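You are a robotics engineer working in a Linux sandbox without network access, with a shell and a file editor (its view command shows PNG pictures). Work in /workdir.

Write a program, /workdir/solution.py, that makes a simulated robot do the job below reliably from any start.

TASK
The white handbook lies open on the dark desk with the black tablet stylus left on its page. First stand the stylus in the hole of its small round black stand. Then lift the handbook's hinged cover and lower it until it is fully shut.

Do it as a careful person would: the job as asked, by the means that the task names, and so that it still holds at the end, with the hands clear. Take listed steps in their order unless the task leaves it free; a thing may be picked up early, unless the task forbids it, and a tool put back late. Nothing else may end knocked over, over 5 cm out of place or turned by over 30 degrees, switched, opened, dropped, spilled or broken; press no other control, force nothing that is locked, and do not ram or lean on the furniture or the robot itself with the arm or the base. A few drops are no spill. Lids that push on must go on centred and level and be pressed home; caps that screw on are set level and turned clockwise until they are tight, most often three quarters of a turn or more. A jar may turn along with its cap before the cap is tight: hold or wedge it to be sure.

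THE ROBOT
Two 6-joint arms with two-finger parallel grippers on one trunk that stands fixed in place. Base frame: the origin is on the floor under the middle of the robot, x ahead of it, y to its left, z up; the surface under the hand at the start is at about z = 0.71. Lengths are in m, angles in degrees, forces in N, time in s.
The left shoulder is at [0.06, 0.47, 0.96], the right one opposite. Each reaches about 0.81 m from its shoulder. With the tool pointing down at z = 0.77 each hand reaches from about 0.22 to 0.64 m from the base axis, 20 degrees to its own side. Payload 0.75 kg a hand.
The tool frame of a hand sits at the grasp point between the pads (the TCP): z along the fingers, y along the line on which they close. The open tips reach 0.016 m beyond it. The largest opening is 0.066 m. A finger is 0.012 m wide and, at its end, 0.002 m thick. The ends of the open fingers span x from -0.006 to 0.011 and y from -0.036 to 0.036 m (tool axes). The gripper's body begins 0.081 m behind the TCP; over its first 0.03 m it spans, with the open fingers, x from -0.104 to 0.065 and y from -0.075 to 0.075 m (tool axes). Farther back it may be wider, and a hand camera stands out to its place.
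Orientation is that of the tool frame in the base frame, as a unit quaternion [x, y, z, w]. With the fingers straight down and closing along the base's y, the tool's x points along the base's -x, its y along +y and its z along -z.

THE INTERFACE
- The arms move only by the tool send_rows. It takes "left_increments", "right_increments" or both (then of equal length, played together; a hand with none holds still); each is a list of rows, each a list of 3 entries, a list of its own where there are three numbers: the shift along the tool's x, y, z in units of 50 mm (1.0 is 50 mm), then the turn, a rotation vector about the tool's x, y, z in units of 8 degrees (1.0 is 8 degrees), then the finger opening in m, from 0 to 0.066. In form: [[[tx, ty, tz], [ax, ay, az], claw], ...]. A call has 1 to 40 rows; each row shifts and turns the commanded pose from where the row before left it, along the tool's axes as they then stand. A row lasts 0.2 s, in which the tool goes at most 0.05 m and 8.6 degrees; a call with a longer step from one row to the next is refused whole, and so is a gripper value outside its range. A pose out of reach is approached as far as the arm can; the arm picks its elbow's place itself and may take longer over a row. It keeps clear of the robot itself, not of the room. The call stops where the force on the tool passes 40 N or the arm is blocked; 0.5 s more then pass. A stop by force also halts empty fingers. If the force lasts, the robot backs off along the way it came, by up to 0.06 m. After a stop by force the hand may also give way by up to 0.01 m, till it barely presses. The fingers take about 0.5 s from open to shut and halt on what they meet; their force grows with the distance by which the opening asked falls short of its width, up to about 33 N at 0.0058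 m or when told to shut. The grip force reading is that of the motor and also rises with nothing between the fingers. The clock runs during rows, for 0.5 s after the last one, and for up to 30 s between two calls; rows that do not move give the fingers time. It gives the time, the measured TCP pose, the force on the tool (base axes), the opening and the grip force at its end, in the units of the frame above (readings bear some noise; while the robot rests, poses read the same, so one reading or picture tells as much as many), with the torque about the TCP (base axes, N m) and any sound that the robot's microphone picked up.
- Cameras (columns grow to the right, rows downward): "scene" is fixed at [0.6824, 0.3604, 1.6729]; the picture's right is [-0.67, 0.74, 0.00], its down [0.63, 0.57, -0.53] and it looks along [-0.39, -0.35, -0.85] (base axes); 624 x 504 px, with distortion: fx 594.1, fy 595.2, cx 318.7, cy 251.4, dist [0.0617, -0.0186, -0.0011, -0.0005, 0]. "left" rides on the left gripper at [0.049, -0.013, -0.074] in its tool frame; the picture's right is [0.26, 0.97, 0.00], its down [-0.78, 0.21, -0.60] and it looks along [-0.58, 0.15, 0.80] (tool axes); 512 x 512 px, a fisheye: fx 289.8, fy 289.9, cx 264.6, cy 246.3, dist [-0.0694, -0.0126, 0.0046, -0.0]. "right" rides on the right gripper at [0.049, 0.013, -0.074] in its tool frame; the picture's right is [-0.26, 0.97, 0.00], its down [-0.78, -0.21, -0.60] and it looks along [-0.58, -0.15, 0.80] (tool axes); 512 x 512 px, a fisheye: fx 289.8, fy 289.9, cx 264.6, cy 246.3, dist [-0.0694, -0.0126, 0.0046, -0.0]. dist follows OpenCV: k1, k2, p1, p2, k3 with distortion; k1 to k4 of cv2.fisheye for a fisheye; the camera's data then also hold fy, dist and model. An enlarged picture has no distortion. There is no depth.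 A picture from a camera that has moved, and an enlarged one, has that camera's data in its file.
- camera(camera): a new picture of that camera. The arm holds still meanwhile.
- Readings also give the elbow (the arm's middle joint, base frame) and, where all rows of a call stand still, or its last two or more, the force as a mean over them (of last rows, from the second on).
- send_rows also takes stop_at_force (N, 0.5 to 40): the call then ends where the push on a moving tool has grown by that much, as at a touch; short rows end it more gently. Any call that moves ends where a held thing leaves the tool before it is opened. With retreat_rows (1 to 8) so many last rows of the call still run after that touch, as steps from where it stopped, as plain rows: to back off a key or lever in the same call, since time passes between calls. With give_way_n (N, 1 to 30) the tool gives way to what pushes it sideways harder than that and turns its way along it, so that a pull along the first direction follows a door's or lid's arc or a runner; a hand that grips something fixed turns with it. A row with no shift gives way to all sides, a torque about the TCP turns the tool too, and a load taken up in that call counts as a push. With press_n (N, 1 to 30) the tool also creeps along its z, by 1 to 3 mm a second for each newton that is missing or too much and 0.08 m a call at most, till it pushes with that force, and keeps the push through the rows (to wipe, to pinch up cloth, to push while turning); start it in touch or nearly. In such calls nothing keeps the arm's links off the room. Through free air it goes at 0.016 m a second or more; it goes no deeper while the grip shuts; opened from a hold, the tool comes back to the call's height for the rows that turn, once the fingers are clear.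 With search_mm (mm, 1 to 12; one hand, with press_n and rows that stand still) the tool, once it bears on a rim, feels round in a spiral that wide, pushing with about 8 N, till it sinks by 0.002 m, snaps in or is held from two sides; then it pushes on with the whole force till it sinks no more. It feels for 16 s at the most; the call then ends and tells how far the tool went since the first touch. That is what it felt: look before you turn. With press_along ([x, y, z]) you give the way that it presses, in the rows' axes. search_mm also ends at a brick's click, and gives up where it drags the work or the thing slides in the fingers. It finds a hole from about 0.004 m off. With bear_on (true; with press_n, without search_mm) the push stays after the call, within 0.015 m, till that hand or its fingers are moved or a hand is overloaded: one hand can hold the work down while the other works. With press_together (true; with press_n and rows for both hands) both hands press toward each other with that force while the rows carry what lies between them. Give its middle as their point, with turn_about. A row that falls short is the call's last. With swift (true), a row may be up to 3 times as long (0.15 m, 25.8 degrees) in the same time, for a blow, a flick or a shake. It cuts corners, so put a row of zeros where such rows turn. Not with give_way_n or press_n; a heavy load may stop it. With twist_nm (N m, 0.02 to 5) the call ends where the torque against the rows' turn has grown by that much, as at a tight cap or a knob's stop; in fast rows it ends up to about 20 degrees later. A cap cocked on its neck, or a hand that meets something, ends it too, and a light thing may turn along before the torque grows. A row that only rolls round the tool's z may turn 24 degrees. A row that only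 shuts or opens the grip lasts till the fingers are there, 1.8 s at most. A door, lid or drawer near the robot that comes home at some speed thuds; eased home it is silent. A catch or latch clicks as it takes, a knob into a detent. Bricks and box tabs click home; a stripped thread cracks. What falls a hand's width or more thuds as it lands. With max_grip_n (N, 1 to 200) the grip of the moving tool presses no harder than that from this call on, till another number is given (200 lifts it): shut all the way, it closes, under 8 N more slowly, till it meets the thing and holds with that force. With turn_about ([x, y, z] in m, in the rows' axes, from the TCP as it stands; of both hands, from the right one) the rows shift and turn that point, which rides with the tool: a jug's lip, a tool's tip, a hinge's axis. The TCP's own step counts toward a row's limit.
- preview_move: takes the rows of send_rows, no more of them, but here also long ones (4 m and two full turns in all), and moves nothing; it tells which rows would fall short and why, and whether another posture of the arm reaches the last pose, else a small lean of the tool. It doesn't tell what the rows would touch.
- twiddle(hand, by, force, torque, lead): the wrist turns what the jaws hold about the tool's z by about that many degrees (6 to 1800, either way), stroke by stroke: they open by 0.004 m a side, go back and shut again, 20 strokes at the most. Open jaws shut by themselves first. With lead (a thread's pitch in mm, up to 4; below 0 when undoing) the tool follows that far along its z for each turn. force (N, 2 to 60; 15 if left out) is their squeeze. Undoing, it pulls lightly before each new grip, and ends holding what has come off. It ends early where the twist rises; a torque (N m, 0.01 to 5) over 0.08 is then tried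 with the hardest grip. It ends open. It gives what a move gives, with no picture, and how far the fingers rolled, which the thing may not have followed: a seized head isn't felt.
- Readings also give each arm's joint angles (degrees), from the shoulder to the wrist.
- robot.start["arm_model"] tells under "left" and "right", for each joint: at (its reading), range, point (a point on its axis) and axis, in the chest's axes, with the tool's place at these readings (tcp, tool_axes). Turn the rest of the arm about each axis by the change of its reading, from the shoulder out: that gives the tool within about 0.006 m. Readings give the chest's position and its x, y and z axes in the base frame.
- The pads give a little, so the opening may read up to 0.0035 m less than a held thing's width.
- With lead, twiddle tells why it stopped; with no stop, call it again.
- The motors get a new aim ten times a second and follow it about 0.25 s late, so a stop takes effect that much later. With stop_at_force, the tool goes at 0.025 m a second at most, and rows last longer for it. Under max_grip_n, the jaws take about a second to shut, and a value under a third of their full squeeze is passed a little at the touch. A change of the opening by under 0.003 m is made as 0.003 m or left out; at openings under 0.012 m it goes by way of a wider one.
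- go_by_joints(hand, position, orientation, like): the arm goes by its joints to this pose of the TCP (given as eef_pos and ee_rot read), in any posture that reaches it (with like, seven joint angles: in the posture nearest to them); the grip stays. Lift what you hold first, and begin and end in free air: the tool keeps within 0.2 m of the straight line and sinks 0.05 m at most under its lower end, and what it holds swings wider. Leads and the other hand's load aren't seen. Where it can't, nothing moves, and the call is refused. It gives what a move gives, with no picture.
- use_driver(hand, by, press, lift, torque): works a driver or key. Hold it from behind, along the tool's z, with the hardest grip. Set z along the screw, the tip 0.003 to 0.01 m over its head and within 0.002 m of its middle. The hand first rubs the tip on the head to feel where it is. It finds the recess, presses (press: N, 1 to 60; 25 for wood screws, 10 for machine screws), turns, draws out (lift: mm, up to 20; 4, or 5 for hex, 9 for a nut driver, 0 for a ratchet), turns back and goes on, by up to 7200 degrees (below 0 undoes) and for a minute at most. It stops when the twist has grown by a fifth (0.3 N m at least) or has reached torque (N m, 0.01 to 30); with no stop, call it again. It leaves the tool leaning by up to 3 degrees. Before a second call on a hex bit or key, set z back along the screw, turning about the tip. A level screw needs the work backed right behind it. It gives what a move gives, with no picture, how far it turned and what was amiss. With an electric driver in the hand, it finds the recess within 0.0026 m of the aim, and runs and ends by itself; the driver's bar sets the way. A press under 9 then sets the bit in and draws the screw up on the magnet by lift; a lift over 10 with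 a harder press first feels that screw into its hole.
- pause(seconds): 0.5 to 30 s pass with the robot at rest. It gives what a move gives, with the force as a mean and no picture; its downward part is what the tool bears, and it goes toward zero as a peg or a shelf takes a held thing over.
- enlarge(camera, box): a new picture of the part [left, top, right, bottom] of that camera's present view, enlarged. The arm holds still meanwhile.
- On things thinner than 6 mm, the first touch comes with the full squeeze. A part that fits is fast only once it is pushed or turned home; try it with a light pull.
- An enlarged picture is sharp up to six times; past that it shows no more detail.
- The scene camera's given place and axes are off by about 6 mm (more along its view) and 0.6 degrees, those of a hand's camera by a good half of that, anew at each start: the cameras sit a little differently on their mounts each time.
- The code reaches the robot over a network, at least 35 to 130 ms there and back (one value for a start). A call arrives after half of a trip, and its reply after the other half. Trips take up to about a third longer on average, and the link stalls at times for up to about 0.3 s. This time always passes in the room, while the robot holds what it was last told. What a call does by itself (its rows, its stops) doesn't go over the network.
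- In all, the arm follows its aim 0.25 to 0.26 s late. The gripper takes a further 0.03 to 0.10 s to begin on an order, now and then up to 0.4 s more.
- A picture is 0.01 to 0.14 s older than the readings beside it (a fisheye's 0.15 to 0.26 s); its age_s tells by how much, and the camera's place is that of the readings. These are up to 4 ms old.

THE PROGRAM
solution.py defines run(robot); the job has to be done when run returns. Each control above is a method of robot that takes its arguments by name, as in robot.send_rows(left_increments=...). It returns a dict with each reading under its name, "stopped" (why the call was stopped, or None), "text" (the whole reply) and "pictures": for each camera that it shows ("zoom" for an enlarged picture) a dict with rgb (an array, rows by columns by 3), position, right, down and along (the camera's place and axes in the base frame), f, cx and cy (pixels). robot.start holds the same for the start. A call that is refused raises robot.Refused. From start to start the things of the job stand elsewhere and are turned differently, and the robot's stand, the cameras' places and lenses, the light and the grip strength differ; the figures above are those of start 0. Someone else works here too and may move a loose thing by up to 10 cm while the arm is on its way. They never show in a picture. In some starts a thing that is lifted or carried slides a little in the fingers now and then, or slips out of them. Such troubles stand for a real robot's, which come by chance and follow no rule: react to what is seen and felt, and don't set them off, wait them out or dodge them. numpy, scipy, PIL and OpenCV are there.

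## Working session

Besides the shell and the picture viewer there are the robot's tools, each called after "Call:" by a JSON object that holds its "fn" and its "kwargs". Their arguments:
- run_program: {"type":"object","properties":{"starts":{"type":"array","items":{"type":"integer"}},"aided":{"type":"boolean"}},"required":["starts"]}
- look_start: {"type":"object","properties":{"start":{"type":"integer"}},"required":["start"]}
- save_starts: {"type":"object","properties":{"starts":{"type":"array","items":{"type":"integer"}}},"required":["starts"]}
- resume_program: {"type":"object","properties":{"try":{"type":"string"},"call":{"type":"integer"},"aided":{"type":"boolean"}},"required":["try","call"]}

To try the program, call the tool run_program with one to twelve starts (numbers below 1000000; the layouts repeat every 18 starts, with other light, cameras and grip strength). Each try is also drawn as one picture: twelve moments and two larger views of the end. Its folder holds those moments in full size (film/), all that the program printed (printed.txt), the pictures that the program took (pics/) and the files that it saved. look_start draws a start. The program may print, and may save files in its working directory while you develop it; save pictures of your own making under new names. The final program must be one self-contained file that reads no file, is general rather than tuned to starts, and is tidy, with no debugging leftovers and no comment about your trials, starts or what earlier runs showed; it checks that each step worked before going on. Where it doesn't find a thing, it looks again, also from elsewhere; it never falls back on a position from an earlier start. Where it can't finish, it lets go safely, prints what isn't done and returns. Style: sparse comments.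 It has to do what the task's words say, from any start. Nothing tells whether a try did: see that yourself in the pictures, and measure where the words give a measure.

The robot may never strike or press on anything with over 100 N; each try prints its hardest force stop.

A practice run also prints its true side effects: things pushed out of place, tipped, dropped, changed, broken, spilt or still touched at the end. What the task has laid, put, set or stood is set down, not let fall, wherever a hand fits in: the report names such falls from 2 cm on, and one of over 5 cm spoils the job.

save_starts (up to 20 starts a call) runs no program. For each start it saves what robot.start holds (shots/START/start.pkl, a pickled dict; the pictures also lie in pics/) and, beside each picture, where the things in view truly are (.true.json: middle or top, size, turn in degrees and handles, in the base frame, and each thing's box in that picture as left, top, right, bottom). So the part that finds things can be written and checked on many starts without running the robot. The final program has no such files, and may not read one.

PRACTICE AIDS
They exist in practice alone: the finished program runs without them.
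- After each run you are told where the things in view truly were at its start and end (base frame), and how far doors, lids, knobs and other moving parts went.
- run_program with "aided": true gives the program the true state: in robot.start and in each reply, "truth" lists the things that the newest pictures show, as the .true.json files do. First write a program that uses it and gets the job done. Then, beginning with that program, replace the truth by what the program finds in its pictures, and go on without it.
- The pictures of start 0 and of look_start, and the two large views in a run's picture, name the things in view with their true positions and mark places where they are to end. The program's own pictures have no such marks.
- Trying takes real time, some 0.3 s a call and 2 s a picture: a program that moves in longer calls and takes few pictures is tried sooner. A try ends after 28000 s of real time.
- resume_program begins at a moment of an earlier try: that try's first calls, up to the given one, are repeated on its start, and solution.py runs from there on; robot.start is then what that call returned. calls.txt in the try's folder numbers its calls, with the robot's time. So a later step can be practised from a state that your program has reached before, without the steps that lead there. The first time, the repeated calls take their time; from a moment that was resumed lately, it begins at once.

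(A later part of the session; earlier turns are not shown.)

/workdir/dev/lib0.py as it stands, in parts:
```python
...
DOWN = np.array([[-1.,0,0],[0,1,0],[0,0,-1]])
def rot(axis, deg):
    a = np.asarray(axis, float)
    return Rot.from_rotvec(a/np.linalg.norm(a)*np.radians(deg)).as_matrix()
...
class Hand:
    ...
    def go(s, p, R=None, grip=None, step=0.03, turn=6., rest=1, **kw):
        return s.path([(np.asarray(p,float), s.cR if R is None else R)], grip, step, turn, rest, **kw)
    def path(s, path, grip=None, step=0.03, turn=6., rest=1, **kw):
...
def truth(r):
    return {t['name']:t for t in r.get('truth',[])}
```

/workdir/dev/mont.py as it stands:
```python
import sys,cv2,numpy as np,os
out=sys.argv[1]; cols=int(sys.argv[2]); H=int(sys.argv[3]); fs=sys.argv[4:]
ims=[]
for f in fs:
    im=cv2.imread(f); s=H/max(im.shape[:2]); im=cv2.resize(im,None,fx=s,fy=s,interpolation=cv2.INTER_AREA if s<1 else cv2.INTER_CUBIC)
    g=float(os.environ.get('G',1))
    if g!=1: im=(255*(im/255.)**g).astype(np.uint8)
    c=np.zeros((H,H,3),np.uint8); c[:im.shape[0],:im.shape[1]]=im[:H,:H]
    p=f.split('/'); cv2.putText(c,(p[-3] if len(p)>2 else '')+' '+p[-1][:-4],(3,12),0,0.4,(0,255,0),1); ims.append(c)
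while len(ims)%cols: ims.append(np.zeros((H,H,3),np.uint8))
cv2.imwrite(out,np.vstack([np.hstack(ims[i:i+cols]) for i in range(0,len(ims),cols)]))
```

Call:
{"fn": "run_program", "kwargs": {"starts": [2], "aided": true}}

```text
start 2: the program ran to its end; ended at 27 s after 31 calls; force stops 0; side effects: none; picture: runs/003_start2/film.png
truly, at the start (base frame, m): stylus middle [0.344, -0.037, 0.73], turned -90.0 degrees; pen stand middle [0.49, -0.245, 0.723], turned -159.0 degrees; handbook cover middle [0.39, 0.219, 0.744], turned to 170.0 degrees (shut 0.0, open 170.0); handbook middle [0.39, 0.0, 0.717], turned -90.0 degrees; felt cleaning block middle [0.56, 0.2, 0.726], turned -78.0 degrees; test button middle [0.582, 0.335, 0.746], slid to -0.0 (shut 0.0, open 0.002)
truly, at the end (base frame, m): stylus middle [0.345, -0.082, 0.73], turned -90.0 degrees; pen stand middle [0.49, -0.245, 0.723], turned -159.0 degrees; handbook cover middle [0.391, 0.175, 0.744], turned to 170.0 degrees (shut 0.0, open 170.0); handbook middle [0.391, -0.044, 0.717], turned -90.0 degrees; low c piano key middle [0.576, -0.122, 0.734], turned to -0.0 degrees (shut 0.0, open 4.0); felt cleaning block middle [0.56, 0.2, 0.726], turned -78.0 degrees; low d piano key middle [0.575, -0.145, 0.734], turned to -0.0 degrees (shut 0.0, open 4.0); low c sharp piano key middle [0.598, -0.131, 0.739], turned to -0.0 degrees (shut 0.0, open 4.0); low d sharp piano key middle [0.601, -0.152, 0.739], turned to -0.0 degrees (shut 0.0, open 4.0); low e piano key middle [0.583, -0.167, 0.734], turned to -0.0 degrees (shut 0.0, open 4.0); ctrl key middle [0.643, -0.027, 0.718], slid to -0.0 (shut 0.0, open 0.002); fn key middle [0.647, -0.051, 0.718], slid to -0.0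 (shut 0.0, open 0.002); low f piano key middle [0.585, -0.185, 0.734], turned to -0.0 degrees (shut 0.0, open 4.0); shift key middle [0.664, -0.031, 0.72], slid to -0.0 (shut 0.0, open 0.002); alt key middle [0.65, -0.075, 0.718], slid to -0.0 (shut 0.0, open 0.002); low g piano key middle [0.584, -0.208, 0.734], turned to -0.0 degrees (shut 0.0, open 4.0)
truly, parts that move: handbook cover turns from 0 (shut) to 170 (open) degrees: 170 at the start, 170 to 170 on the way, 170 at the end; test button slides from 0 (shut) to 2 (open) mm: -0 at the start, -0 to -0 on the way, -0 at the end; ctrl key slides from 0 (shut) to 2 (open) mm: -0 at the start, -0 to -0 on the way, -0 at the end; shift key slides from 0 (shut) to 2 (open) mm: -0 at the start, -0 to -0 on the way, -0 at the end; fn key slides from 0 (shut) to 2 (open) mm: -0 at the start, -0 to -0 on the way, -0 at the end; caps key slides from 0 (shut) to 2 (open) mm: -0 at the start, -0 to -0 on the way, -0 at the end; low c piano key turns from 0 (shut) to 4 (open) degrees: -0 at the start, -0 to -0 on the way, -0 at the end; low c sharp piano key turns from 0 (shut) to 4 (open) degrees: -0 at the start, -0 to -0 on the way, -0 at the end
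0.1  7.6] w 0.0399 q [-7.0, 35.5, 0.0, 123.3, 67.7, 56.5, -64.4]
   cover 170.0
under left t 6.7 cmd [0.39   0.3043 0.7574] err mm [ 3.2 -0.5  5.8] rot [-0.9 -0.6  0.3] F [-4.7  5.6  9.4] w 0.0399 q [1.9, 35.7, 0.0, 123.2, 76.0, 53.1, -64.1]
   cover 170.0
138 left t 9.6 cmd [0.39   0.2445 0.8789] err mm [ -2.5   1.5 -10.4] rot [0.1 1.4 0.3] F [  0.5  -0.3 -11. ] w 0.0399 q [21.8, 13.3, 0.0, 116.6, 36.4, 46.7, -2.3]
   cover 170.0
back146 left t 11.0 cmd [0.39   0.2631 0.8582] err mm [ 2.7 -3.2  5.9] rot [-0.6 -0.9 -0.2] F [ 0.3 -0.5  5.5] w 0.0399 q [17.3, 13.4, 0.0, 119.7, 45.4, 45.5, -15.5]
   cover 170.0
106 left t 14.1 cmd [0.39   0.1465 0.9314] err mm [-0.2  2.7  4.2] rot [-0.7 -0.4 -0.1] F [-12.4  10.7  -2.9] w 0.0399 q [41.1, 18.4, 0.0, 89.7, 7.8, 65.4, 38.1]
   cover 170.0
back114 left t 15.5 cmd [0.39   0.1736 0.9234] err mm [ -0.3   0.4 -10.5] rot [ 0.8  1.  -0.1] F [ 14.7 -10.3  -1.5] w 0.0399 q [37.0, 16.8, 0.0, 97.3, 12.7, 59.6, 31.2]
   cover 170.0
100 left t 17.3 cmd [0.39   0.1255 0.9349] err mm [-0.3  0.6  4.8] rot [-0.4 -0.2  0.1] F [-11.3  12.9  -2.3] w 0.0399 q [44.4, 22.6, 0.0, 81.9, 4.4, 71.1, 43.2]
   cover 170.0
92 left t 18.8 cmd [0.39   0.0971 0.9363] err mm [0.3 1.9 5. ] rot [-0.6 -0.2 -0.2] F [-13.   14.6  -3. ] w 0.0399 q [47.9, 28.8, 0.0, 71.5, 1.1, 78.3, 47.5]
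   cover 170.0
86 left t 20.2 cmd [0.39   0.0764 0.9355] err mm [0.7 1.7 4.2] rot [-0.5 -0.2 -0.1] F [-13.4  17.6  -3.4] w 0.0399 q [49.8, 33.0, 0.0, 64.6, 0.2, 81.8, 49.6]
   cover 170.0
80 left t 21.6 cmd [0.39   0.0561 0.933 ] err mm [0.5 0.9 4.9] rot [-0.5 -0.3 -0.1] F [-14.4  18.   -3.8] w 0.0399 q [51.3, 37.0, 0.0, 57.9, 0.2, 84.5, 51.1]
   cover 170.0
74 left t 23.1 cmd [0.39   0.0363 0.9284] err mm [0.4 2.5 4.5] rot [-0.5 -0.3 -0.2] F [-14.8  21.3  -4.2] w 0.0399 q [52.5, 41.0, 0.0, 51.9, 0.1, 86.6, 52.3]
   cover 170.0
0.066
right_finger_force: 0.1
right_joint angles: [59.7, 8.3, 0.0, 71.2, -0.2, 101.1, 59.6]
right_elbow: [0.1111, -0.382, 1.2478]
left joints allow a turn about the tool's z of: [220.0, -120.0]
chest position: [-0.0001, -0.0002, 0.9601]
chest axes: [[1.0, 0.0, 0.0], [0.0, 1.0, 0.0], [0.0, 0.0, 1.0]]
off left t 24.5 cmd [0.39   0.0363 1.0084] err mm [1.2 1.1 4.4] rot [-0.5 -0.3 -0.1] F [-17.6  23.3  -9.5] w 0.0399 q [52.5, 45.1, 0.0, 28.9, 0.1, 105.5, 52.4]
   cover 170.0
later left t 24.5 cmd [0.39   0.0363 1.0084] err mm [1.2 1.1 4.4] rot [-0.5 -0.3 -0.1] F [-17.6  23.3  -9.5] w 0.0399 q [52.5, 45.1, 0.0, 28.9, 0.1, 105.5, 52.4]
   cover 170.0
```

```bash
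cd /workdir; P=runs/003_start2/pics; ls $P | grep png | tr '\n' ' '; G=0.7 python3 dev/mont.py dev/m.png 4 480 $(ls $P/*.png | sed -n '4,11p')
```

```text
000_left.png 000_right.png 000_scene.png 002_left.png 004_left.png 005_scene.png 007_left.png 008_scene.png 010_scene.png 012_scene.png 014_scene.png 016_scene.png 018_scene.png 020_scene.png 022_scene.png 024_scene.png 026_scene.png 027_left.png 029_scene.png 031_scene.png 
```

View /workdir/dev/m.png

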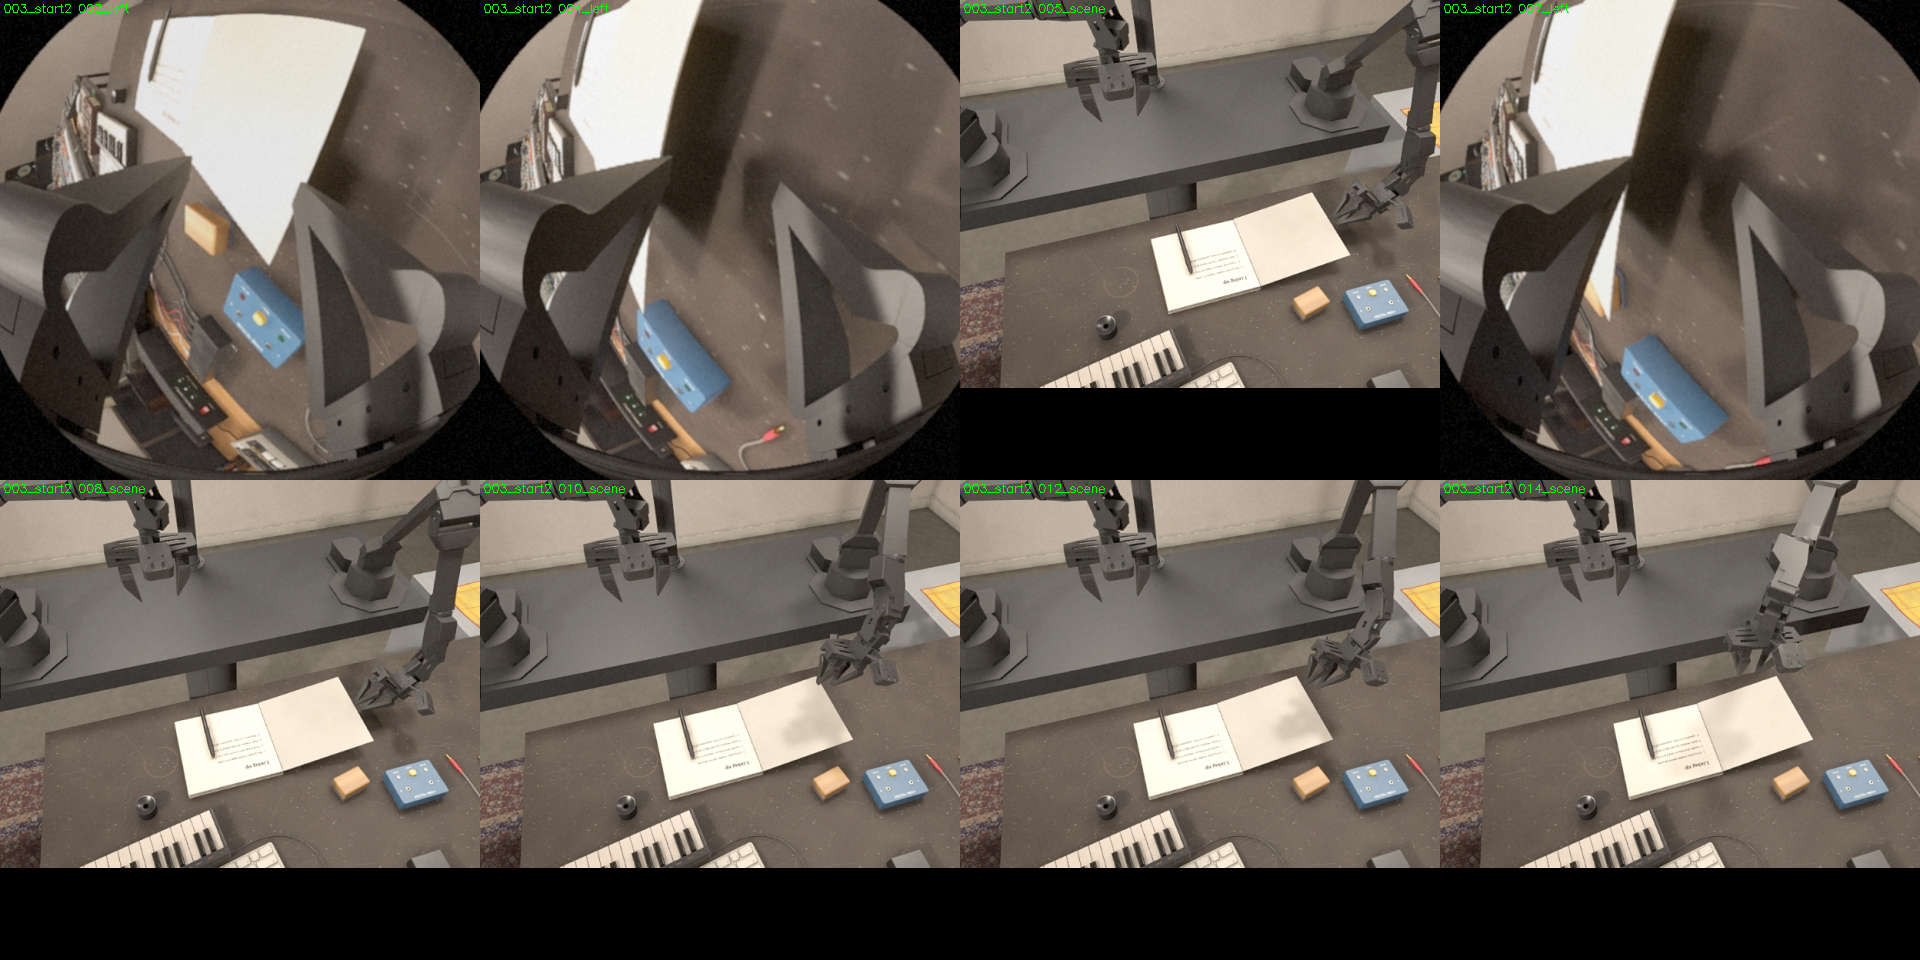

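```bash
cd /workdir; cat > dev/e2.py <<'E'
def run(robot):
    T=truth(robot.start)
    piv=np.array(T['handbook cover']['pivot'])
    L=Hand(robot,'left')
    def pose(phi,r,th,w):
        R=rot(X,th)@DOWN
        tip=piv+r*np.array([0,-np.cos(np.radians(phi)),np.sin(np.radians(phi))])
        return tip-R@np.array([0,w/2,0.016]),R
    def look(tag):
        r=robot.camera(camera='scene'); T=truth(r); print(tag,'cover',T['handbook cover']['now'],T['handbook']['centre'],T['handbook']['yaw'],(1e3*(L.p-L.cp)).round(0))
    W=0.066
    p,R=pose(178,0.2,-55,W)
    L.go(p-0.06*R[:,2]+[0,0,0.06],R,grip=W)
    L.go(p-0.06*R[:,2],R); robot.camera(camera='left')
    L.go(p,R,step=0.01); robot.camera(camera='left'); look('under')
    th=lambda f: np.interp(f,[90,178],[0,-55])
    L.path([pose(f,0.195,th(f),W) for f in range(174,134,-4)],step=0.02); look('138'); robot.camera(camera='left')
    L.path([pose(f,0.195,th(f),W) for f in range(138,148,4)],step=0.02); look('back146')
    L.path([pose(f,0.195,th(f),W) for f in range(146,104,-4)],step=0.02); look('106')
    L.path([pose(f,0.195,th(f),W) for f in range(106,116,4)],step=0.02); look('back114')
    for f in (100,92,86,80,74):
        L.go(*pose(f,0.195,th(f),W),step=0.01); look(str(f))
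    robot.camera(camera='left')
    L.go(L.cp+[0,0,0.08]); print([l for l in L.r['text'].split('\n') if 'sound' in l or 'hear' in l],[k for k in L.r if not k.startswith(('left','right'))]); look('off')
    robot.pause(seconds=2); look('later')
E
cat dev/lib0.py dev/e2.py > solution.py
```

```text
(no output)
```

Call:
{"fn": "run_program", "kwargs": {"starts": [2], "aided": true}}

```text
start 2: the program ran to its end; ended at 26 s after 30 calls; force stops 0; side effects: none; picture: runs/004_start2/film.png
truly, at the start (base frame, m): stylus middle [0.344, -0.037, 0.73], turned -90.0 degrees; pen stand middle [0.49, -0.245, 0.723], turned -159.0 degrees; handbook cover middle [0.39, 0.219, 0.744], turned to 170.0 degrees (shut 0.0, open 170.0); handbook middle [0.39, 0.0, 0.717], turned -90.0 degrees; felt cleaning block middle [0.56, 0.2, 0.726], turned -78.0 degrees; test button middle [0.582, 0.335, 0.746], slid to -0.0 (shut 0.0, open 0.002)
truly, at the end (base frame, m): stylus middle [0.344, -0.037, 0.73], turned -90.0 degrees; pen stand middle [0.49, -0.245, 0.723], turned -159.0 degrees; handbook cover middle [0.39, -0.001, 0.733], turned to 4.2 degrees (shut 0.0, open 170.0); handbook middle [0.39, 0.0, 0.717], turned -90.0 degrees; low c piano key middle [0.576, -0.122, 0.734], turned to -0.0 degrees (shut 0.0, open 4.0); low d piano key middle [0.575, -0.145, 0.734], turned to -0.0 degrees (shut 0.0, open 4.0); low c sharp piano key middle [0.598, -0.131, 0.739], turned to -0.0 degrees (shut 0.0, open 4.0); felt cleaning block middle [0.56, 0.2, 0.726], turned -78.0 degrees; low d sharp piano key middle [0.601, -0.152, 0.739], turned to -0.0 degrees (shut 0.0, open 4.0); low e piano key middle [0.583, -0.167, 0.734], turned to -0.0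 degrees (shut 0.0, open 4.0); ctrl key middle [0.643, -0.027, 0.718], slid to -0.0 (shut 0.0, open 0.002); low f piano key middle [0.585, -0.185, 0.734], turned to -0.0 degrees (shut 0.0, open 4.0); fn key middle [0.647, -0.051, 0.718], slid to -0.0 (shut 0.0, open 0.002); alt key middle [0.65, -0.075, 0.718], slid to -0.0 (shut 0.0, open 0.002); shift key middle [0.664, -0.031, 0.72], slid to -0.0 (shut 0.0, open 0.002); low g piano key middle [0.584, -0.208, 0.734], turned to -0.0 degrees (shut 0.0, open 4.0)
truly, parts that move: handbook cover turns from 0 (shut) to 170 (open) degrees: 170 at the start, 4.2 to 170 on the way, 4.2 at the end; test button slides from 0 (shut) to 2 (open) mm: -0 at the start, -0 to -0 on the way, -0 at the end; ctrl key slides from 0 (shut) to 2 (open) mm: -0 at the start, -0 to -0 on the way, -0 at the end; shift key slides from 0 (shut) to 2 (open) mm: -0 at the start, -0 to -0 on the way, -0 at the end; fn key slides from 0 (shut) to 2 (open) mm: -0 at the start, -0 to -0 on the way, -0 at the end; caps key slides from 0 (shut) to 2 (open) mm: -0 at the start, -0 to -0 on the way, -0 at the end; low c piano key turns from 0 (shut) to 4 (open) degrees: -0 at the start, -0 to -0 on the way, -0 at the end; low c sharp piano key turns from 0 (shut) to 4 (open) degrees: -0 at the start, -0 to -0 on the way, -0 at the end
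under cover 170.0 [0.39, 0.0, 0.717] -90.0 [ 0. -3.  4.]
138 cover 138.8 [0.39, 0.0, 0.717] -90.0 [ -3.   1. -11.]
back146 cover 143.6 [0.39, 0.0, 0.717] -90.0 [ 3. -3.  6.]
106 cover 104.5 [0.39, 0.0, 0.717] -90.0 [-0.  2.  4.]
back114 cover 113.5 [0.39, 0.0, 0.717] -90.0 [ -0.  -0. -11.]
100 cover 97.9 [0.39, 0.0, 0.717] -90.0 [ 0. -0.  4.]
92 cover 90.5 [0.39, 0.0, 0.717] -90.0 [1. 2. 5.]
86 cover 79.9 [0.39, 0.0, 0.717] -90.0 [1. 2. 4.]
80 cover 4.2 [0.39, 0.0, 0.717] -90.0 [0. 0. 4.]
74 cover 4.2 [0.39, 0.0, 0.717] -90.0 [1. 3. 4.]
[] ['stopped', 'text', 'time', 'chest position', 'chest axes', 'truth', 'pictures']
off cover 4.2 [0.39, 0.0, 0.717] -90.0 [ 1.  2. -3.]
later cover 4.2 [0.39, 0.0, 0.717] -90.0 [ 1.  2. -3.]
```

```bash
cd /workdir; cat > dev/cam.py <<'E'
import numpy as np, cv2, json, pickle, glob
from scipy.spatial.transform import Rotation as Rot
from scipy.ndimage import map_coordinates, gaussian_filter
from scipy.optimize import least_squares
X,Y,Z=np.eye(3)
def unit(v): return v/np.linalg.norm(v,axis=-1,keepdims=True)
def load(path):
    d=json.load(open(path+'.json')); d['rgb']=cv2.imread(path+'.png')[...,::-1].copy(); return d
class View:
    def __init__(s,pic):
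        s.rgb=pic['rgb']; s.gray=s.rgb.astype(np.float32).mean(2)
        s.p=np.array(pic['position'],float)
        s.R=Rot.from_matrix(np.array([pic['right'],pic['down'],pic['along']],float).T).as_matrix()
        s.f=np.array([pic['f'],pic.get('fy',pic['f'])]); s.c=np.array([pic['cx'],pic['cy']])
        s.model=pic.get('model'); s.k=np.array(pic.get('dist',[0]*5),float)
    def project(s,P):
        q=(np.asarray(P,float)-s.p)@s.R
        if s.model=='fisheye':
            r=np.hypot(q[...,0],q[...,1])+1e-12; t=np.arctan2(r,q[...,2]); t2=t*t; k=s.k
            m=q[...,:2]*(t*(1+t2*(k[0]+t2*(k[1]+t2*(k[2]+t2*k[3]))))/r)[...,None]
        else:
            m=q[...,:2]/np.maximum(q[...,2:],1e-6); k=s.k
            x,y=m[...,0],m[...,1]; r2=np.minimum(x*x+y*y,2); g=1+r2*(k[0]+r2*(k[1]+r2*k[4]))
            m=np.stack([x*g+2*k[2]*x*y+k[3]*(r2+2*x*x),y*g+k[2]*(r2+2*y*y)+2*k[3]*x*y],-1)
        return m*s.f+s.c
    def rays(s,uv):
        m=((np.asarray(uv,float)-s.c)/s.f); sh=m.shape[:-1]; m=m.reshape(-1,1,2)
        if s.model=='fisheye':
            m=m[:,0]; rd=np.linalg.norm(m,axis=1)+1e-12; t=rd.copy(); k=s.k
            for _ in range(12): t2=t*t; t=rd/(1+t2*(k[0]+t2*(k[1]+t2*(k[2]+t2*k[3]))))
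            q=np.c_[m*(np.sin(t)/rd)[:,None],np.cos(t)]
        else:
            m=cv2.undistortPoints(m,np.eye(3),s.k)[:,0]; q=unit(np.c_[m,np.ones(len(m))])
        return (q@s.R.T).reshape(sh+(3,))
    def on_plane(s,uv,z):
        d=s.rays(uv); return s.p+d*((z-s.p[2])/d[...,2])[...,None]
    def sample(s,uv,img=None):
        return map_coordinates(s.gray if img is None else img,[uv[...,1],uv[...,0]],order=1,cval=np.nan)
def book_edges(c,yaw=0,phi=170,W=0.2,L=0.22,LC=0.22,top=0.724,hz=0.725):
    # returns list of (a,b,outward)
    R=Rot.from_euler('z',yaw,degrees=True).as_matrix(); o=np.array([c[0],c[1],0])
    u=np.array([0,-np.cos(np.radians(phi)),np.sin(np.radians(phi))]); h=np.array([0,L/2,hz])
    w=W/2
    E=[([-w,-L/2,top],[w,-L/2,top],-Y),([-w,-L/2,top],[-w,L/2,top],-X),([w,-L/2,top],[w,L/2,top],X),
       (h-w*X,h-w*X+LC*u,-X),(h+w*X,h+w*X+LC*u,X),(h-w*X+LC*u,h+w*X+LC*u,u)]
    return [(o+R@np.array(a),o+R@np.array(b),R@n) for a,b,n in E]
def edge_points(v,E,reach,n=30):
    out=[]
    for i,(a,b,nn) in enumerate(E):
        P=a+np.linspace(0.04,0.96,n)[:,None]*(b-a)
        uv=v.project(P); t=unit(v.project(P+1e-4*(b-a))-uv); N=np.c_[t[:,1],-t[:,0]]
        N*=np.sign(((v.project(P+1e-4*nn)-uv)*N).sum(1))[:,None]
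        s=np.arange(-reach-4,reach+4.01,0.25)
        g=v.sample(uv[:,None]+s[None,:,None]*N[:,None])
        for j in range(n):
            d=g[j,:-24]-g[j,24:]
            if np.isnan(d).all(): continue
            k=np.nanargmax(d)
            if d[k]<60 or g[j,k]<140: continue
            seg=g[j,k:k+25]
            if np.isnan(seg).any(): continue
            pos=s[k]+0.25*np.sum((seg[:-1]+seg[1:])/2-seg[-1])/(seg[0]-seg[-1])
            out.append((i,P[j],uv[j]+pos*N[j],N[j],seg[-1]))
    return out
def fit_cam(v,E,sp=0.01,sr=4,use=None,start=30):
    p0,R0=v.p.copy(),v.R.copy(); x=np.zeros(6)
    def put(x): v.p=p0+x[:3]; v.R=Rot.from_rotvec(x[3:]).as_matrix()@R0
    for reach in (start,20,10,5,3,3):
        M=[m for m in edge_points(v,E,reach) if use is None or m[0] in use]
        if len(M)<10: break
        P=np.array([m[1] for m in M]);U=np.array([m[2] for m in M]);N=np.array([m[3] for m in M])
        def res(x):
            put(x); e=((v.project(P)-U)*N).sum(1); c=reach/5
            return np.r_[np.sign(e)*c*np.sqrt(np.log1p((e/c)**2))/0.7,x[:3]/sp,np.degrees(x[3:])/sr]
        x=least_squares(res,x,x_scale=0.01).x; put(x)
    e=((v.project(P)-U)*N).sum(1)
    return x,M,e
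def true_of(s):
    T={}
    for c in ['scene','left','right']:
        for t in json.load(open(f'/workdir/shots/{s}/pics/000_{c}.true.json'))['things']: T[t['name']]=t
    return T
E
cat > dev/t1.py <<'E'
from cam import *
np.set_printoptions(suppress=True,linewidth=200)
for s in range(18):
    T=true_of(s); E=book_edges(T['handbook']['centre'])
    line=f'{s:2d}'
    for c in ['scene','left','right']:
        v=View(load(f'/workdir/shots/{s}/pics/000_{c}'))
        x,M,e=fit_cam(v,E)
        line+=f' | {c[0]} {(x[:3]*1e3).round(0)} {np.degrees(x[3:]).round(1)} n{len(M)} {np.median(abs(e)):.2f}'
    print(line)
E
cd dev; python3 t1.py
```

```text
 0 | s [1. 5. 1.] [-0.3  0.1 -0.2] n177 0.07 | l [-1.  8. -1.] [-3.2 -0.3 -3.5] n147 0.09 | r [ 2. 11. -2.] [-4.7 -4.   3. ] n136 0.11
 1 | s [8. 3. 5.] [-0.6  0.1  0.3] n138 0.11 | l [ 1.  4. -4.] [ 0.3 -1.1  0.5] n162 0.11 | r [ 2. 15.  1.] [ 0.5 -1.8 -1.3] n121 0.12
 2 | s [-6. -3. 13.] [-0.1 -0.7  0.6] n178 0.08 | l [-2.  5. -4.] [-2.5 -1.8  0.2] n158 0.08 | r [ 2.  3. -3.] [-0.9 -1.6  1.1] n155 0.12
 3 | s [7. 8. 1.] [-0.5  0.   0.7] n179 0.17 | l [-6.  4. -5.] [-2.8 -1.7  0.5] n170 0.13 | r [2. 9. 7.] [ 1.4  1.3 -0.2] n144 0.13
 4 | s [-6. 11. -3.] [-0.8  0.4 -0.7] n179 0.09 | l [-2.  1. -1.] [ 0.6 -0.6  0. ] n178 0.11 | r [ 4.  3. 14.] [1.8 2.4 0.7] n144 0.12
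 5 | s [ 7.  8. -1.] [-0.9  0.2 -0.1] n179 0.18 | l [0. 8. 3.] [-2.3  2.   1. ] n155 0.10 | r [ 2.  1. -8.] [-2.3 -4.   5.9] n154 0.08
 6 | s [-1. 13.  3.] [-0.1  0.3 -0.2] n179 0.10 | l [ 4.  3. -2.] [ 0.7 -0.5  0.7] n165 0.08 | r [ 2.  9. -0.] [ 0.7 -1.3  1.5] n132 0.11
 7 | s [-2. 11.  4.] [-0.2  0.  -0.4] n177 0.12 | l [-3. 13.  7.] [-4.8  3.2 -1.1] n154 0.07 | r [4. 0. 2.] [-1.6  0.5  3.1] n137 0.14
 8 | s [ 2. 11.  3.] [-0.   0.3  0.1] n179 0.09 | l [3. 0. 0.] [ 2.4 -3.7  0.3] n173 0.10 | r [-0. 10.  6.] [ 2.5 -0.6 -2.3] n170 0.11
 9 | s [  2.   8. -10.] [-0.5 -0.2 -0.3] n178 0.12 | l [ 1. 11.  1.] [-0.   2.5  0.2] n178 0.14 | r [-1. 10. -1.] [-3.9 -5.1 -1.3] n122 0.11
10 | s [-2.  3. -5.] [ 0.2  0.3 -0.4] n161 0.16 | l [ 3.  6. -5.] [ 3.7 -1.4 -5.6] n178 0.18 | r [-2.  9. -4.] [-0.3 -4.2  4.2] n168 0.12
11 | s [ 5. -1. -5.] [-0.   0.1  0.3] n175 0.10 | l [0. 2. 1.] [ 1.1 -2.7  0.4] n161 0.11 | r [ 5. 10. -3.] [-2.9 -1.8 -0.2] n139 0.10
12 | s [-4.  4.  2.] [-0.4 -0.6 -0.6] n178 0.08 | l [ 2. -4. -3.] [-0.9 -0.9  3.1] n161 0.12 | r [ 4.  8. -7.] [-4.  -1.5 -0.2] n141 0.12
13 | s [-10.  13.  -4.] [-0.5  0.4  0.1] n175 0.13 | l [-1.  9. -5.] [-1.5  2.  -1.3] n178 0.13 | r [-5.  8. -4.] [-0.1 -4.5  3.6] n164 0.15
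14 | s [ 7. 13.  3.] [0.1 0.5 0.5] n179 0.18 | l [ 4. 11.  2.] [-1.7  2.4 -0.6] n147 0.13 | r [ 4. -1. -6.] [ 1.1 -0.4  4.7] n100 0.11
15 | s [4. 6. 3.] [-0.4 -0.1  0.5] n179 0.17 | l [-5.  3. -9.] [-1.3 -3.  -3.8] n178 0.10 | r [-1. 12.  2.] [ 0.5 -1.5 -0.2] n178 0.11
16 | s [-3.  9.  0.] [0.1 0.1 0.4] n178 0.21 | l [ 3.  4. -5.] [ 2.2 -1.7 -0.4] n171 0.10 | r [-11.  12.   7.] [-0.5 -2.7  0.4] n124 0.17
17 | s [  1. -10.   0.] [ 0.8  0.6 -0.4] n178 0.12 | l [3. 3. 2.] [-2.  -0.1  1.3] n153 0.09 | r [-2.  8.  1.] [ 0.3  0.1 -3.5] n126 0.14
```

```bash
cd /workdir/dev; cat > t2.py <<'E'
from cam import *
np.set_printoptions(suppress=True,linewidth=200,precision=4)
D=[]
for s in range(18):
    T=true_of(s); E=book_edges(T['handbook']['centre'])
    for c in ['scene','left','right']:
        v=View(load(f'/workdir/shots/{s}/pics/000_{c}')); p0,R0=v.p.copy(),v.R.copy()
        x,M,e=fit_cam(v,E)
        ids=np.array([m[0] for m in M])
        if s in(0,3,6,9,10): print(s,c,[ (np.median(e[ids==i]).round(2).item(), np.median(abs(e[ids==i])).round(2).item()) if (ids==i).any() else None for i in range(6)])
v=View(load('/workdir/runs/002_start3/pics/011_zoom'))
im=cv2.imread('/workdir/runs/002_start3/pics/011_zoom.png')
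cv2.imwrite('m.png',cv2.resize(im[200:504,20:330],None,fx=3,fy=3,interpolation=cv2.INTER_CUBIC))
E
python3 t2.py
```

```text
0 scene [(0.01, 0.03), (0.12, 0.12), (0.04, 0.08), (-0.1, 0.13), (-0.04, 0.05), (0.01, 0.03)]
0 left [(0.01, 0.08), (0.06, 0.1), (0.21, 0.21), (-0.03, 0.06), (-0.09, 0.16), (-0.01, 0.06)]
0 right [(-0.03, 0.14), (0.06, 0.1), (0.08, 0.16), (-0.07, 0.1), (-0.13, 0.13), None]
3 scene [(0.0, 0.08), (0.2, 0.2), (0.31, 0.33), (-0.21, 0.21), (-0.19, 0.19), (0.01, 0.09)]
3 left [(-0.05, 0.17), (0.09, 0.12), (0.18, 0.27), (-0.04, 0.08), (-0.09, 0.15), (0.0, 0.07)]
3 right [(-0.01, 0.08), (0.1, 0.1), (0.12, 0.16), (-0.19, 0.25), (-0.09, 0.09), (4.73, 4.73)]
6 scene [(-0.01, 0.07), (0.12, 0.12), (0.09, 0.09), (-0.11, 0.13), (-0.09, 0.09), (-0.02, 0.08)]
6 left [(0.0, 0.03), (0.01, 0.05), (0.2, 0.27), (-0.03, 0.05), (-0.05, 0.09), (0.03, 0.09)]
6 right [(-0.02, 0.12), (0.04, 0.12), (0.21, 0.24), (-0.04, 0.1), (-0.03, 0.06), None]
9 scene [(-0.02, 0.16), (0.03, 0.2), (0.11, 0.11), (-0.11, 0.11), (-0.12, 0.12), (0.01, 0.06)]
9 left [(-0.09, 0.15), (0.27, 0.27), (0.24, 0.24), (-0.12, 0.13), (-0.06, 0.15), (-0.05, 0.07)]
9 right [(-0.02, 0.08), (0.04, 0.11), (0.06, 0.11), (-0.32, 0.58), (-0.09, 0.11), None]
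10 scene [(-0.04, 0.06), (0.22, 0.22), (0.17, 0.17), (-0.18, 0.18), (-0.63, 0.63), (-0.0, 0.12)]
10 left [(-0.15, 0.16), (0.37, 0.37), (0.26, 0.26), (-0.05, 0.11), (-0.06, 0.15), (-0.1, 0.11)]
10 right [(0.01, 0.11), (0.03, 0.07), (0.02, 0.17), (-0.08, 0.14), (-0.01, 0.52), (0.01, 0.1)]
```

View /workdir/dev/m.png

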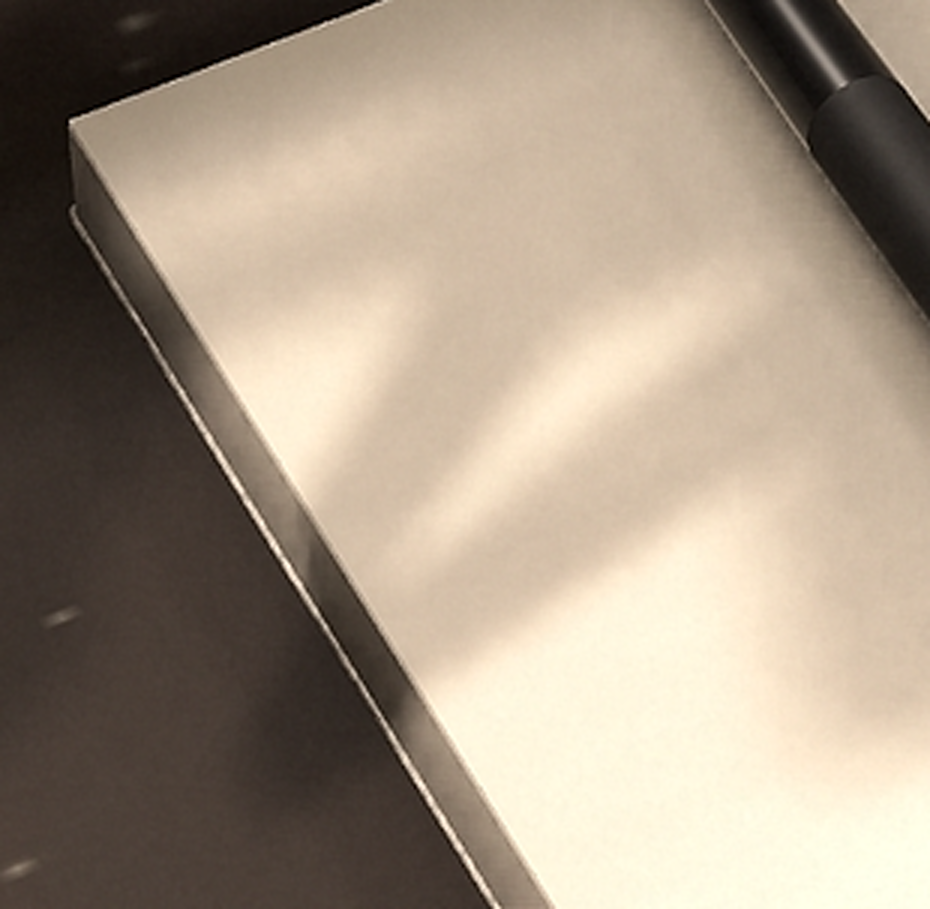

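```bash
cd /workdir/dev; cat > t3.py <<'E'
from cam import *
from scipy.sparse import lil_matrix
np.set_printoptions(suppress=True,linewidth=200,precision=4)
def edges(c,g):
    y0,wp,wc,LC,dz,phi=g
    o=np.array([c[0],c[1],0]); top=0.7235
    u=np.array([0,-np.cos(np.radians(phi)),np.sin(np.radians(phi))]); h=np.array([0,0.11,0.725+dz])
    E=[([-wp,y0,top],[wp,y0,top],-Y),([-wp,y0,top],[-wp,0.11,top],-X),([wp,y0,top],[wp,0.11,top],X),
       (h-wc*X,h-wc*X+LC*u,-X),(h+wc*X,h+wc*X+LC*u,X),(h-wc*X+LC*u,h+wc*X+LC*u,u)]
    return np.array([(o+a,o+b) for a,b,n in E])
D=[]
for s in range(18):
    T=true_of(s); c=T['handbook']['centre']; E=book_edges(c)
    for cam in ['scene','left','right']:
        v=View(load(f'/workdir/shots/{s}/pics/000_{cam}')); p0,R0=v.p.copy(),v.R.copy()
        x,M,e=fit_cam(v,E)
        ids=np.array([m[0] for m in M]); P=np.array([m[1] for m in M]); U=np.array([m[2] for m in M]); N=np.array([m[3] for m in M])
        A=np.array([E[i][0] for i in ids]);B=np.array([E[i][1] for i in ids]); t=np.linalg.norm(P-A,axis=1)/np.linalg.norm(B-A,axis=1)
        k=abs(e)<0.8
        D.append((v,p0,R0,c,ids[k],t[k],U[k],N[k],x,cam))
def one(d,g,x):
    v,p0,R0,c,ids,t,U,N,_,cam=d
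    v.p=p0+x[:3]; v.R=Rot.from_rotvec(x[3:]).as_matrix()@R0
    E=edges(c,g[:6]); P=E[ids,0]+t[:,None]*(E[ids,1]-E[ids,0])
    e=((v.project(P)-U)*N).sum(1)+g[6 if cam=='scene' else 7]
    return np.r_[e/0.4,x[:3]/0.005,np.degrees(x[3:])/(0.4 if cam=='scene' else 3)]
for fixphi in (1,0):
  def res(z): return np.concatenate([one(d,z[:8],z[8+6*i:14+6*i]) for i,d in enumerate(D)]+[[(z[5]-170)*(100 if fixphi else 0.1)]])
  z=np.r_[-0.11,0.1,0.1,0.22,0,170,0,0,np.concatenate([d[8] for d in D])]
  n=len(res(z)); S=lil_matrix((n,len(z))); S[:,:8]=1; k=0
  for i,d in enumerate(D): m=len(d[4])+6; S[k:k+m,8+6*i:14+6*i]=1; k+=m
  from scipy.optimize._numdiff import approx_derivative
  for it in range(5):
    J=approx_derivative(res,z,sparsity=S,abs_step=1e-6,method='2-point'); r=res(z)
    z=z-np.linalg.solve((J.T@J).toarray(),J.T@r)
  print(z[:8],(res(z)**2).sum())
  xs=z[8:].reshape(18,3,6); xs=xs*[1e3,1e3,1e3,57.3,57.3,57.3]
  print(xs.mean(0).round(1)); print(xs.std(0).round(1))
E
python3 t3.py
```

```text
[ -0.1126   0.0996   0.1      0.2177   0.001  170.       0.174    0.2565] 1455.4767856150636
[[ 0.4  0.3  1.1 -0.   0.1 -0. ]
 [ 0.6 -1.2  0.  -0.2 -0.3 -0.4]
 [-0.3  1.2 -1.2 -0.2 -1.8  1.1]]
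[[5.1 5.7 5.  0.4 0.3 0.4]
 [3.  4.1 3.8 2.1 2.  2. ]
 [3.2 4.1 5.2 2.  2.  2.5]]
[ -0.1126   0.0996   0.1      0.2177   0.001  169.9991   0.1737   0.2563] 1455.476354413499
[[ 0.4  0.3  1.1 -0.   0.1 -0. ]
 [ 0.6 -1.2  0.  -0.2 -0.3 -0.4]
 [-0.3  1.2 -1.2 -0.2 -1.8  1.1]]
[[5.1 5.7 5.  0.4 0.3 0.4]
 [3.  4.1 3.8 2.1 2.  2. ]
 [3.2 4.1 5.2 2.  2.  2.5]]
```

```bash
cd /workdir/dev; cat > t4.py <<'E'
from cam import *
np.set_printoptions(suppress=True,linewidth=200,precision=3)
V=[]
for s in range(18):
    T=true_of(s); v=View(load(f'/workdir/shots/{s}/pics/000_scene')); fit_cam(v,book_edges(T['handbook']['centre']),sp=0.005,sr=0.4); v.g=gaussian_filter(v.gray,1); V.append(v)
    print(s,v.p,v.f[0].round(), end=' | ')
xs=np.arange(0.1,0.26,0.002); zs=np.arange(0.72,0.90,0.002); ys=np.linspace(-0.35,0.35,40)
G=np.stack(np.meshgrid(xs,zs,ys,indexing='ij'),-1)[...,[0,2,1]]
sc=0
for v in V:
    gy,gx=np.gradient(np.log(v.g+8)); sc=sc+np.nan_to_num(np.nanmedian(np.minimum(v.sample(v.project(G),np.hypot(gx,gy)),0.1),axis=2))
from scipy.ndimage import maximum_filter
m=(sc==maximum_filter(sc,7)); idx=np.argwhere(m); idx=idx[np.argsort(-sc[m])][:5]
print()
for i,j in idx: print(xs[i].round(3),zs[j].round(3),sc[i,j].round(2))
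E
python3 t4.py 2>/dev/null
```

```text
0 [0.683 0.364 1.675] 594.0 | 1 [0.953 0.278 1.401] 630.0 | 2 [ 0.892 -0.147  1.586] 535.0 | 3 [ 0.868 -0.327  1.417] 528.0 | 4 [ 0.923 -0.461  1.813] 672.0 | 5 [ 0.92  -0.357  1.368] 511.0 | 6 [ 0.62  -0.502  1.552] 488.0 | 7 [ 0.694 -0.302  1.517] 583.0 | 8 [ 0.61  -0.467  1.509] 513.0 | 9 [-0.124 -0.357  1.545] 564.0 | 10 [0.876 0.231 1.491] 653.0 | 11 [0.796 0.573 1.415] 636.0 | 12 [0.808 0.441 1.542] 566.0 | 13 [ 0.726 -0.238  1.494] 579.0 | 14 [ 0.884 -0.351  1.394] 533.0 | 15 [ 0.843 -0.358  1.411] 516.0 | 16 [ 1.016 -0.178  1.426] 576.0 | 17 [ 0.745 -0.567  1.374] 494.0 | 
0.178 0.836 1.8
0.178 0.834 1.8
0.178 0.774 1.71
0.172 0.766 1.71
0.226 0.72 1.11
```

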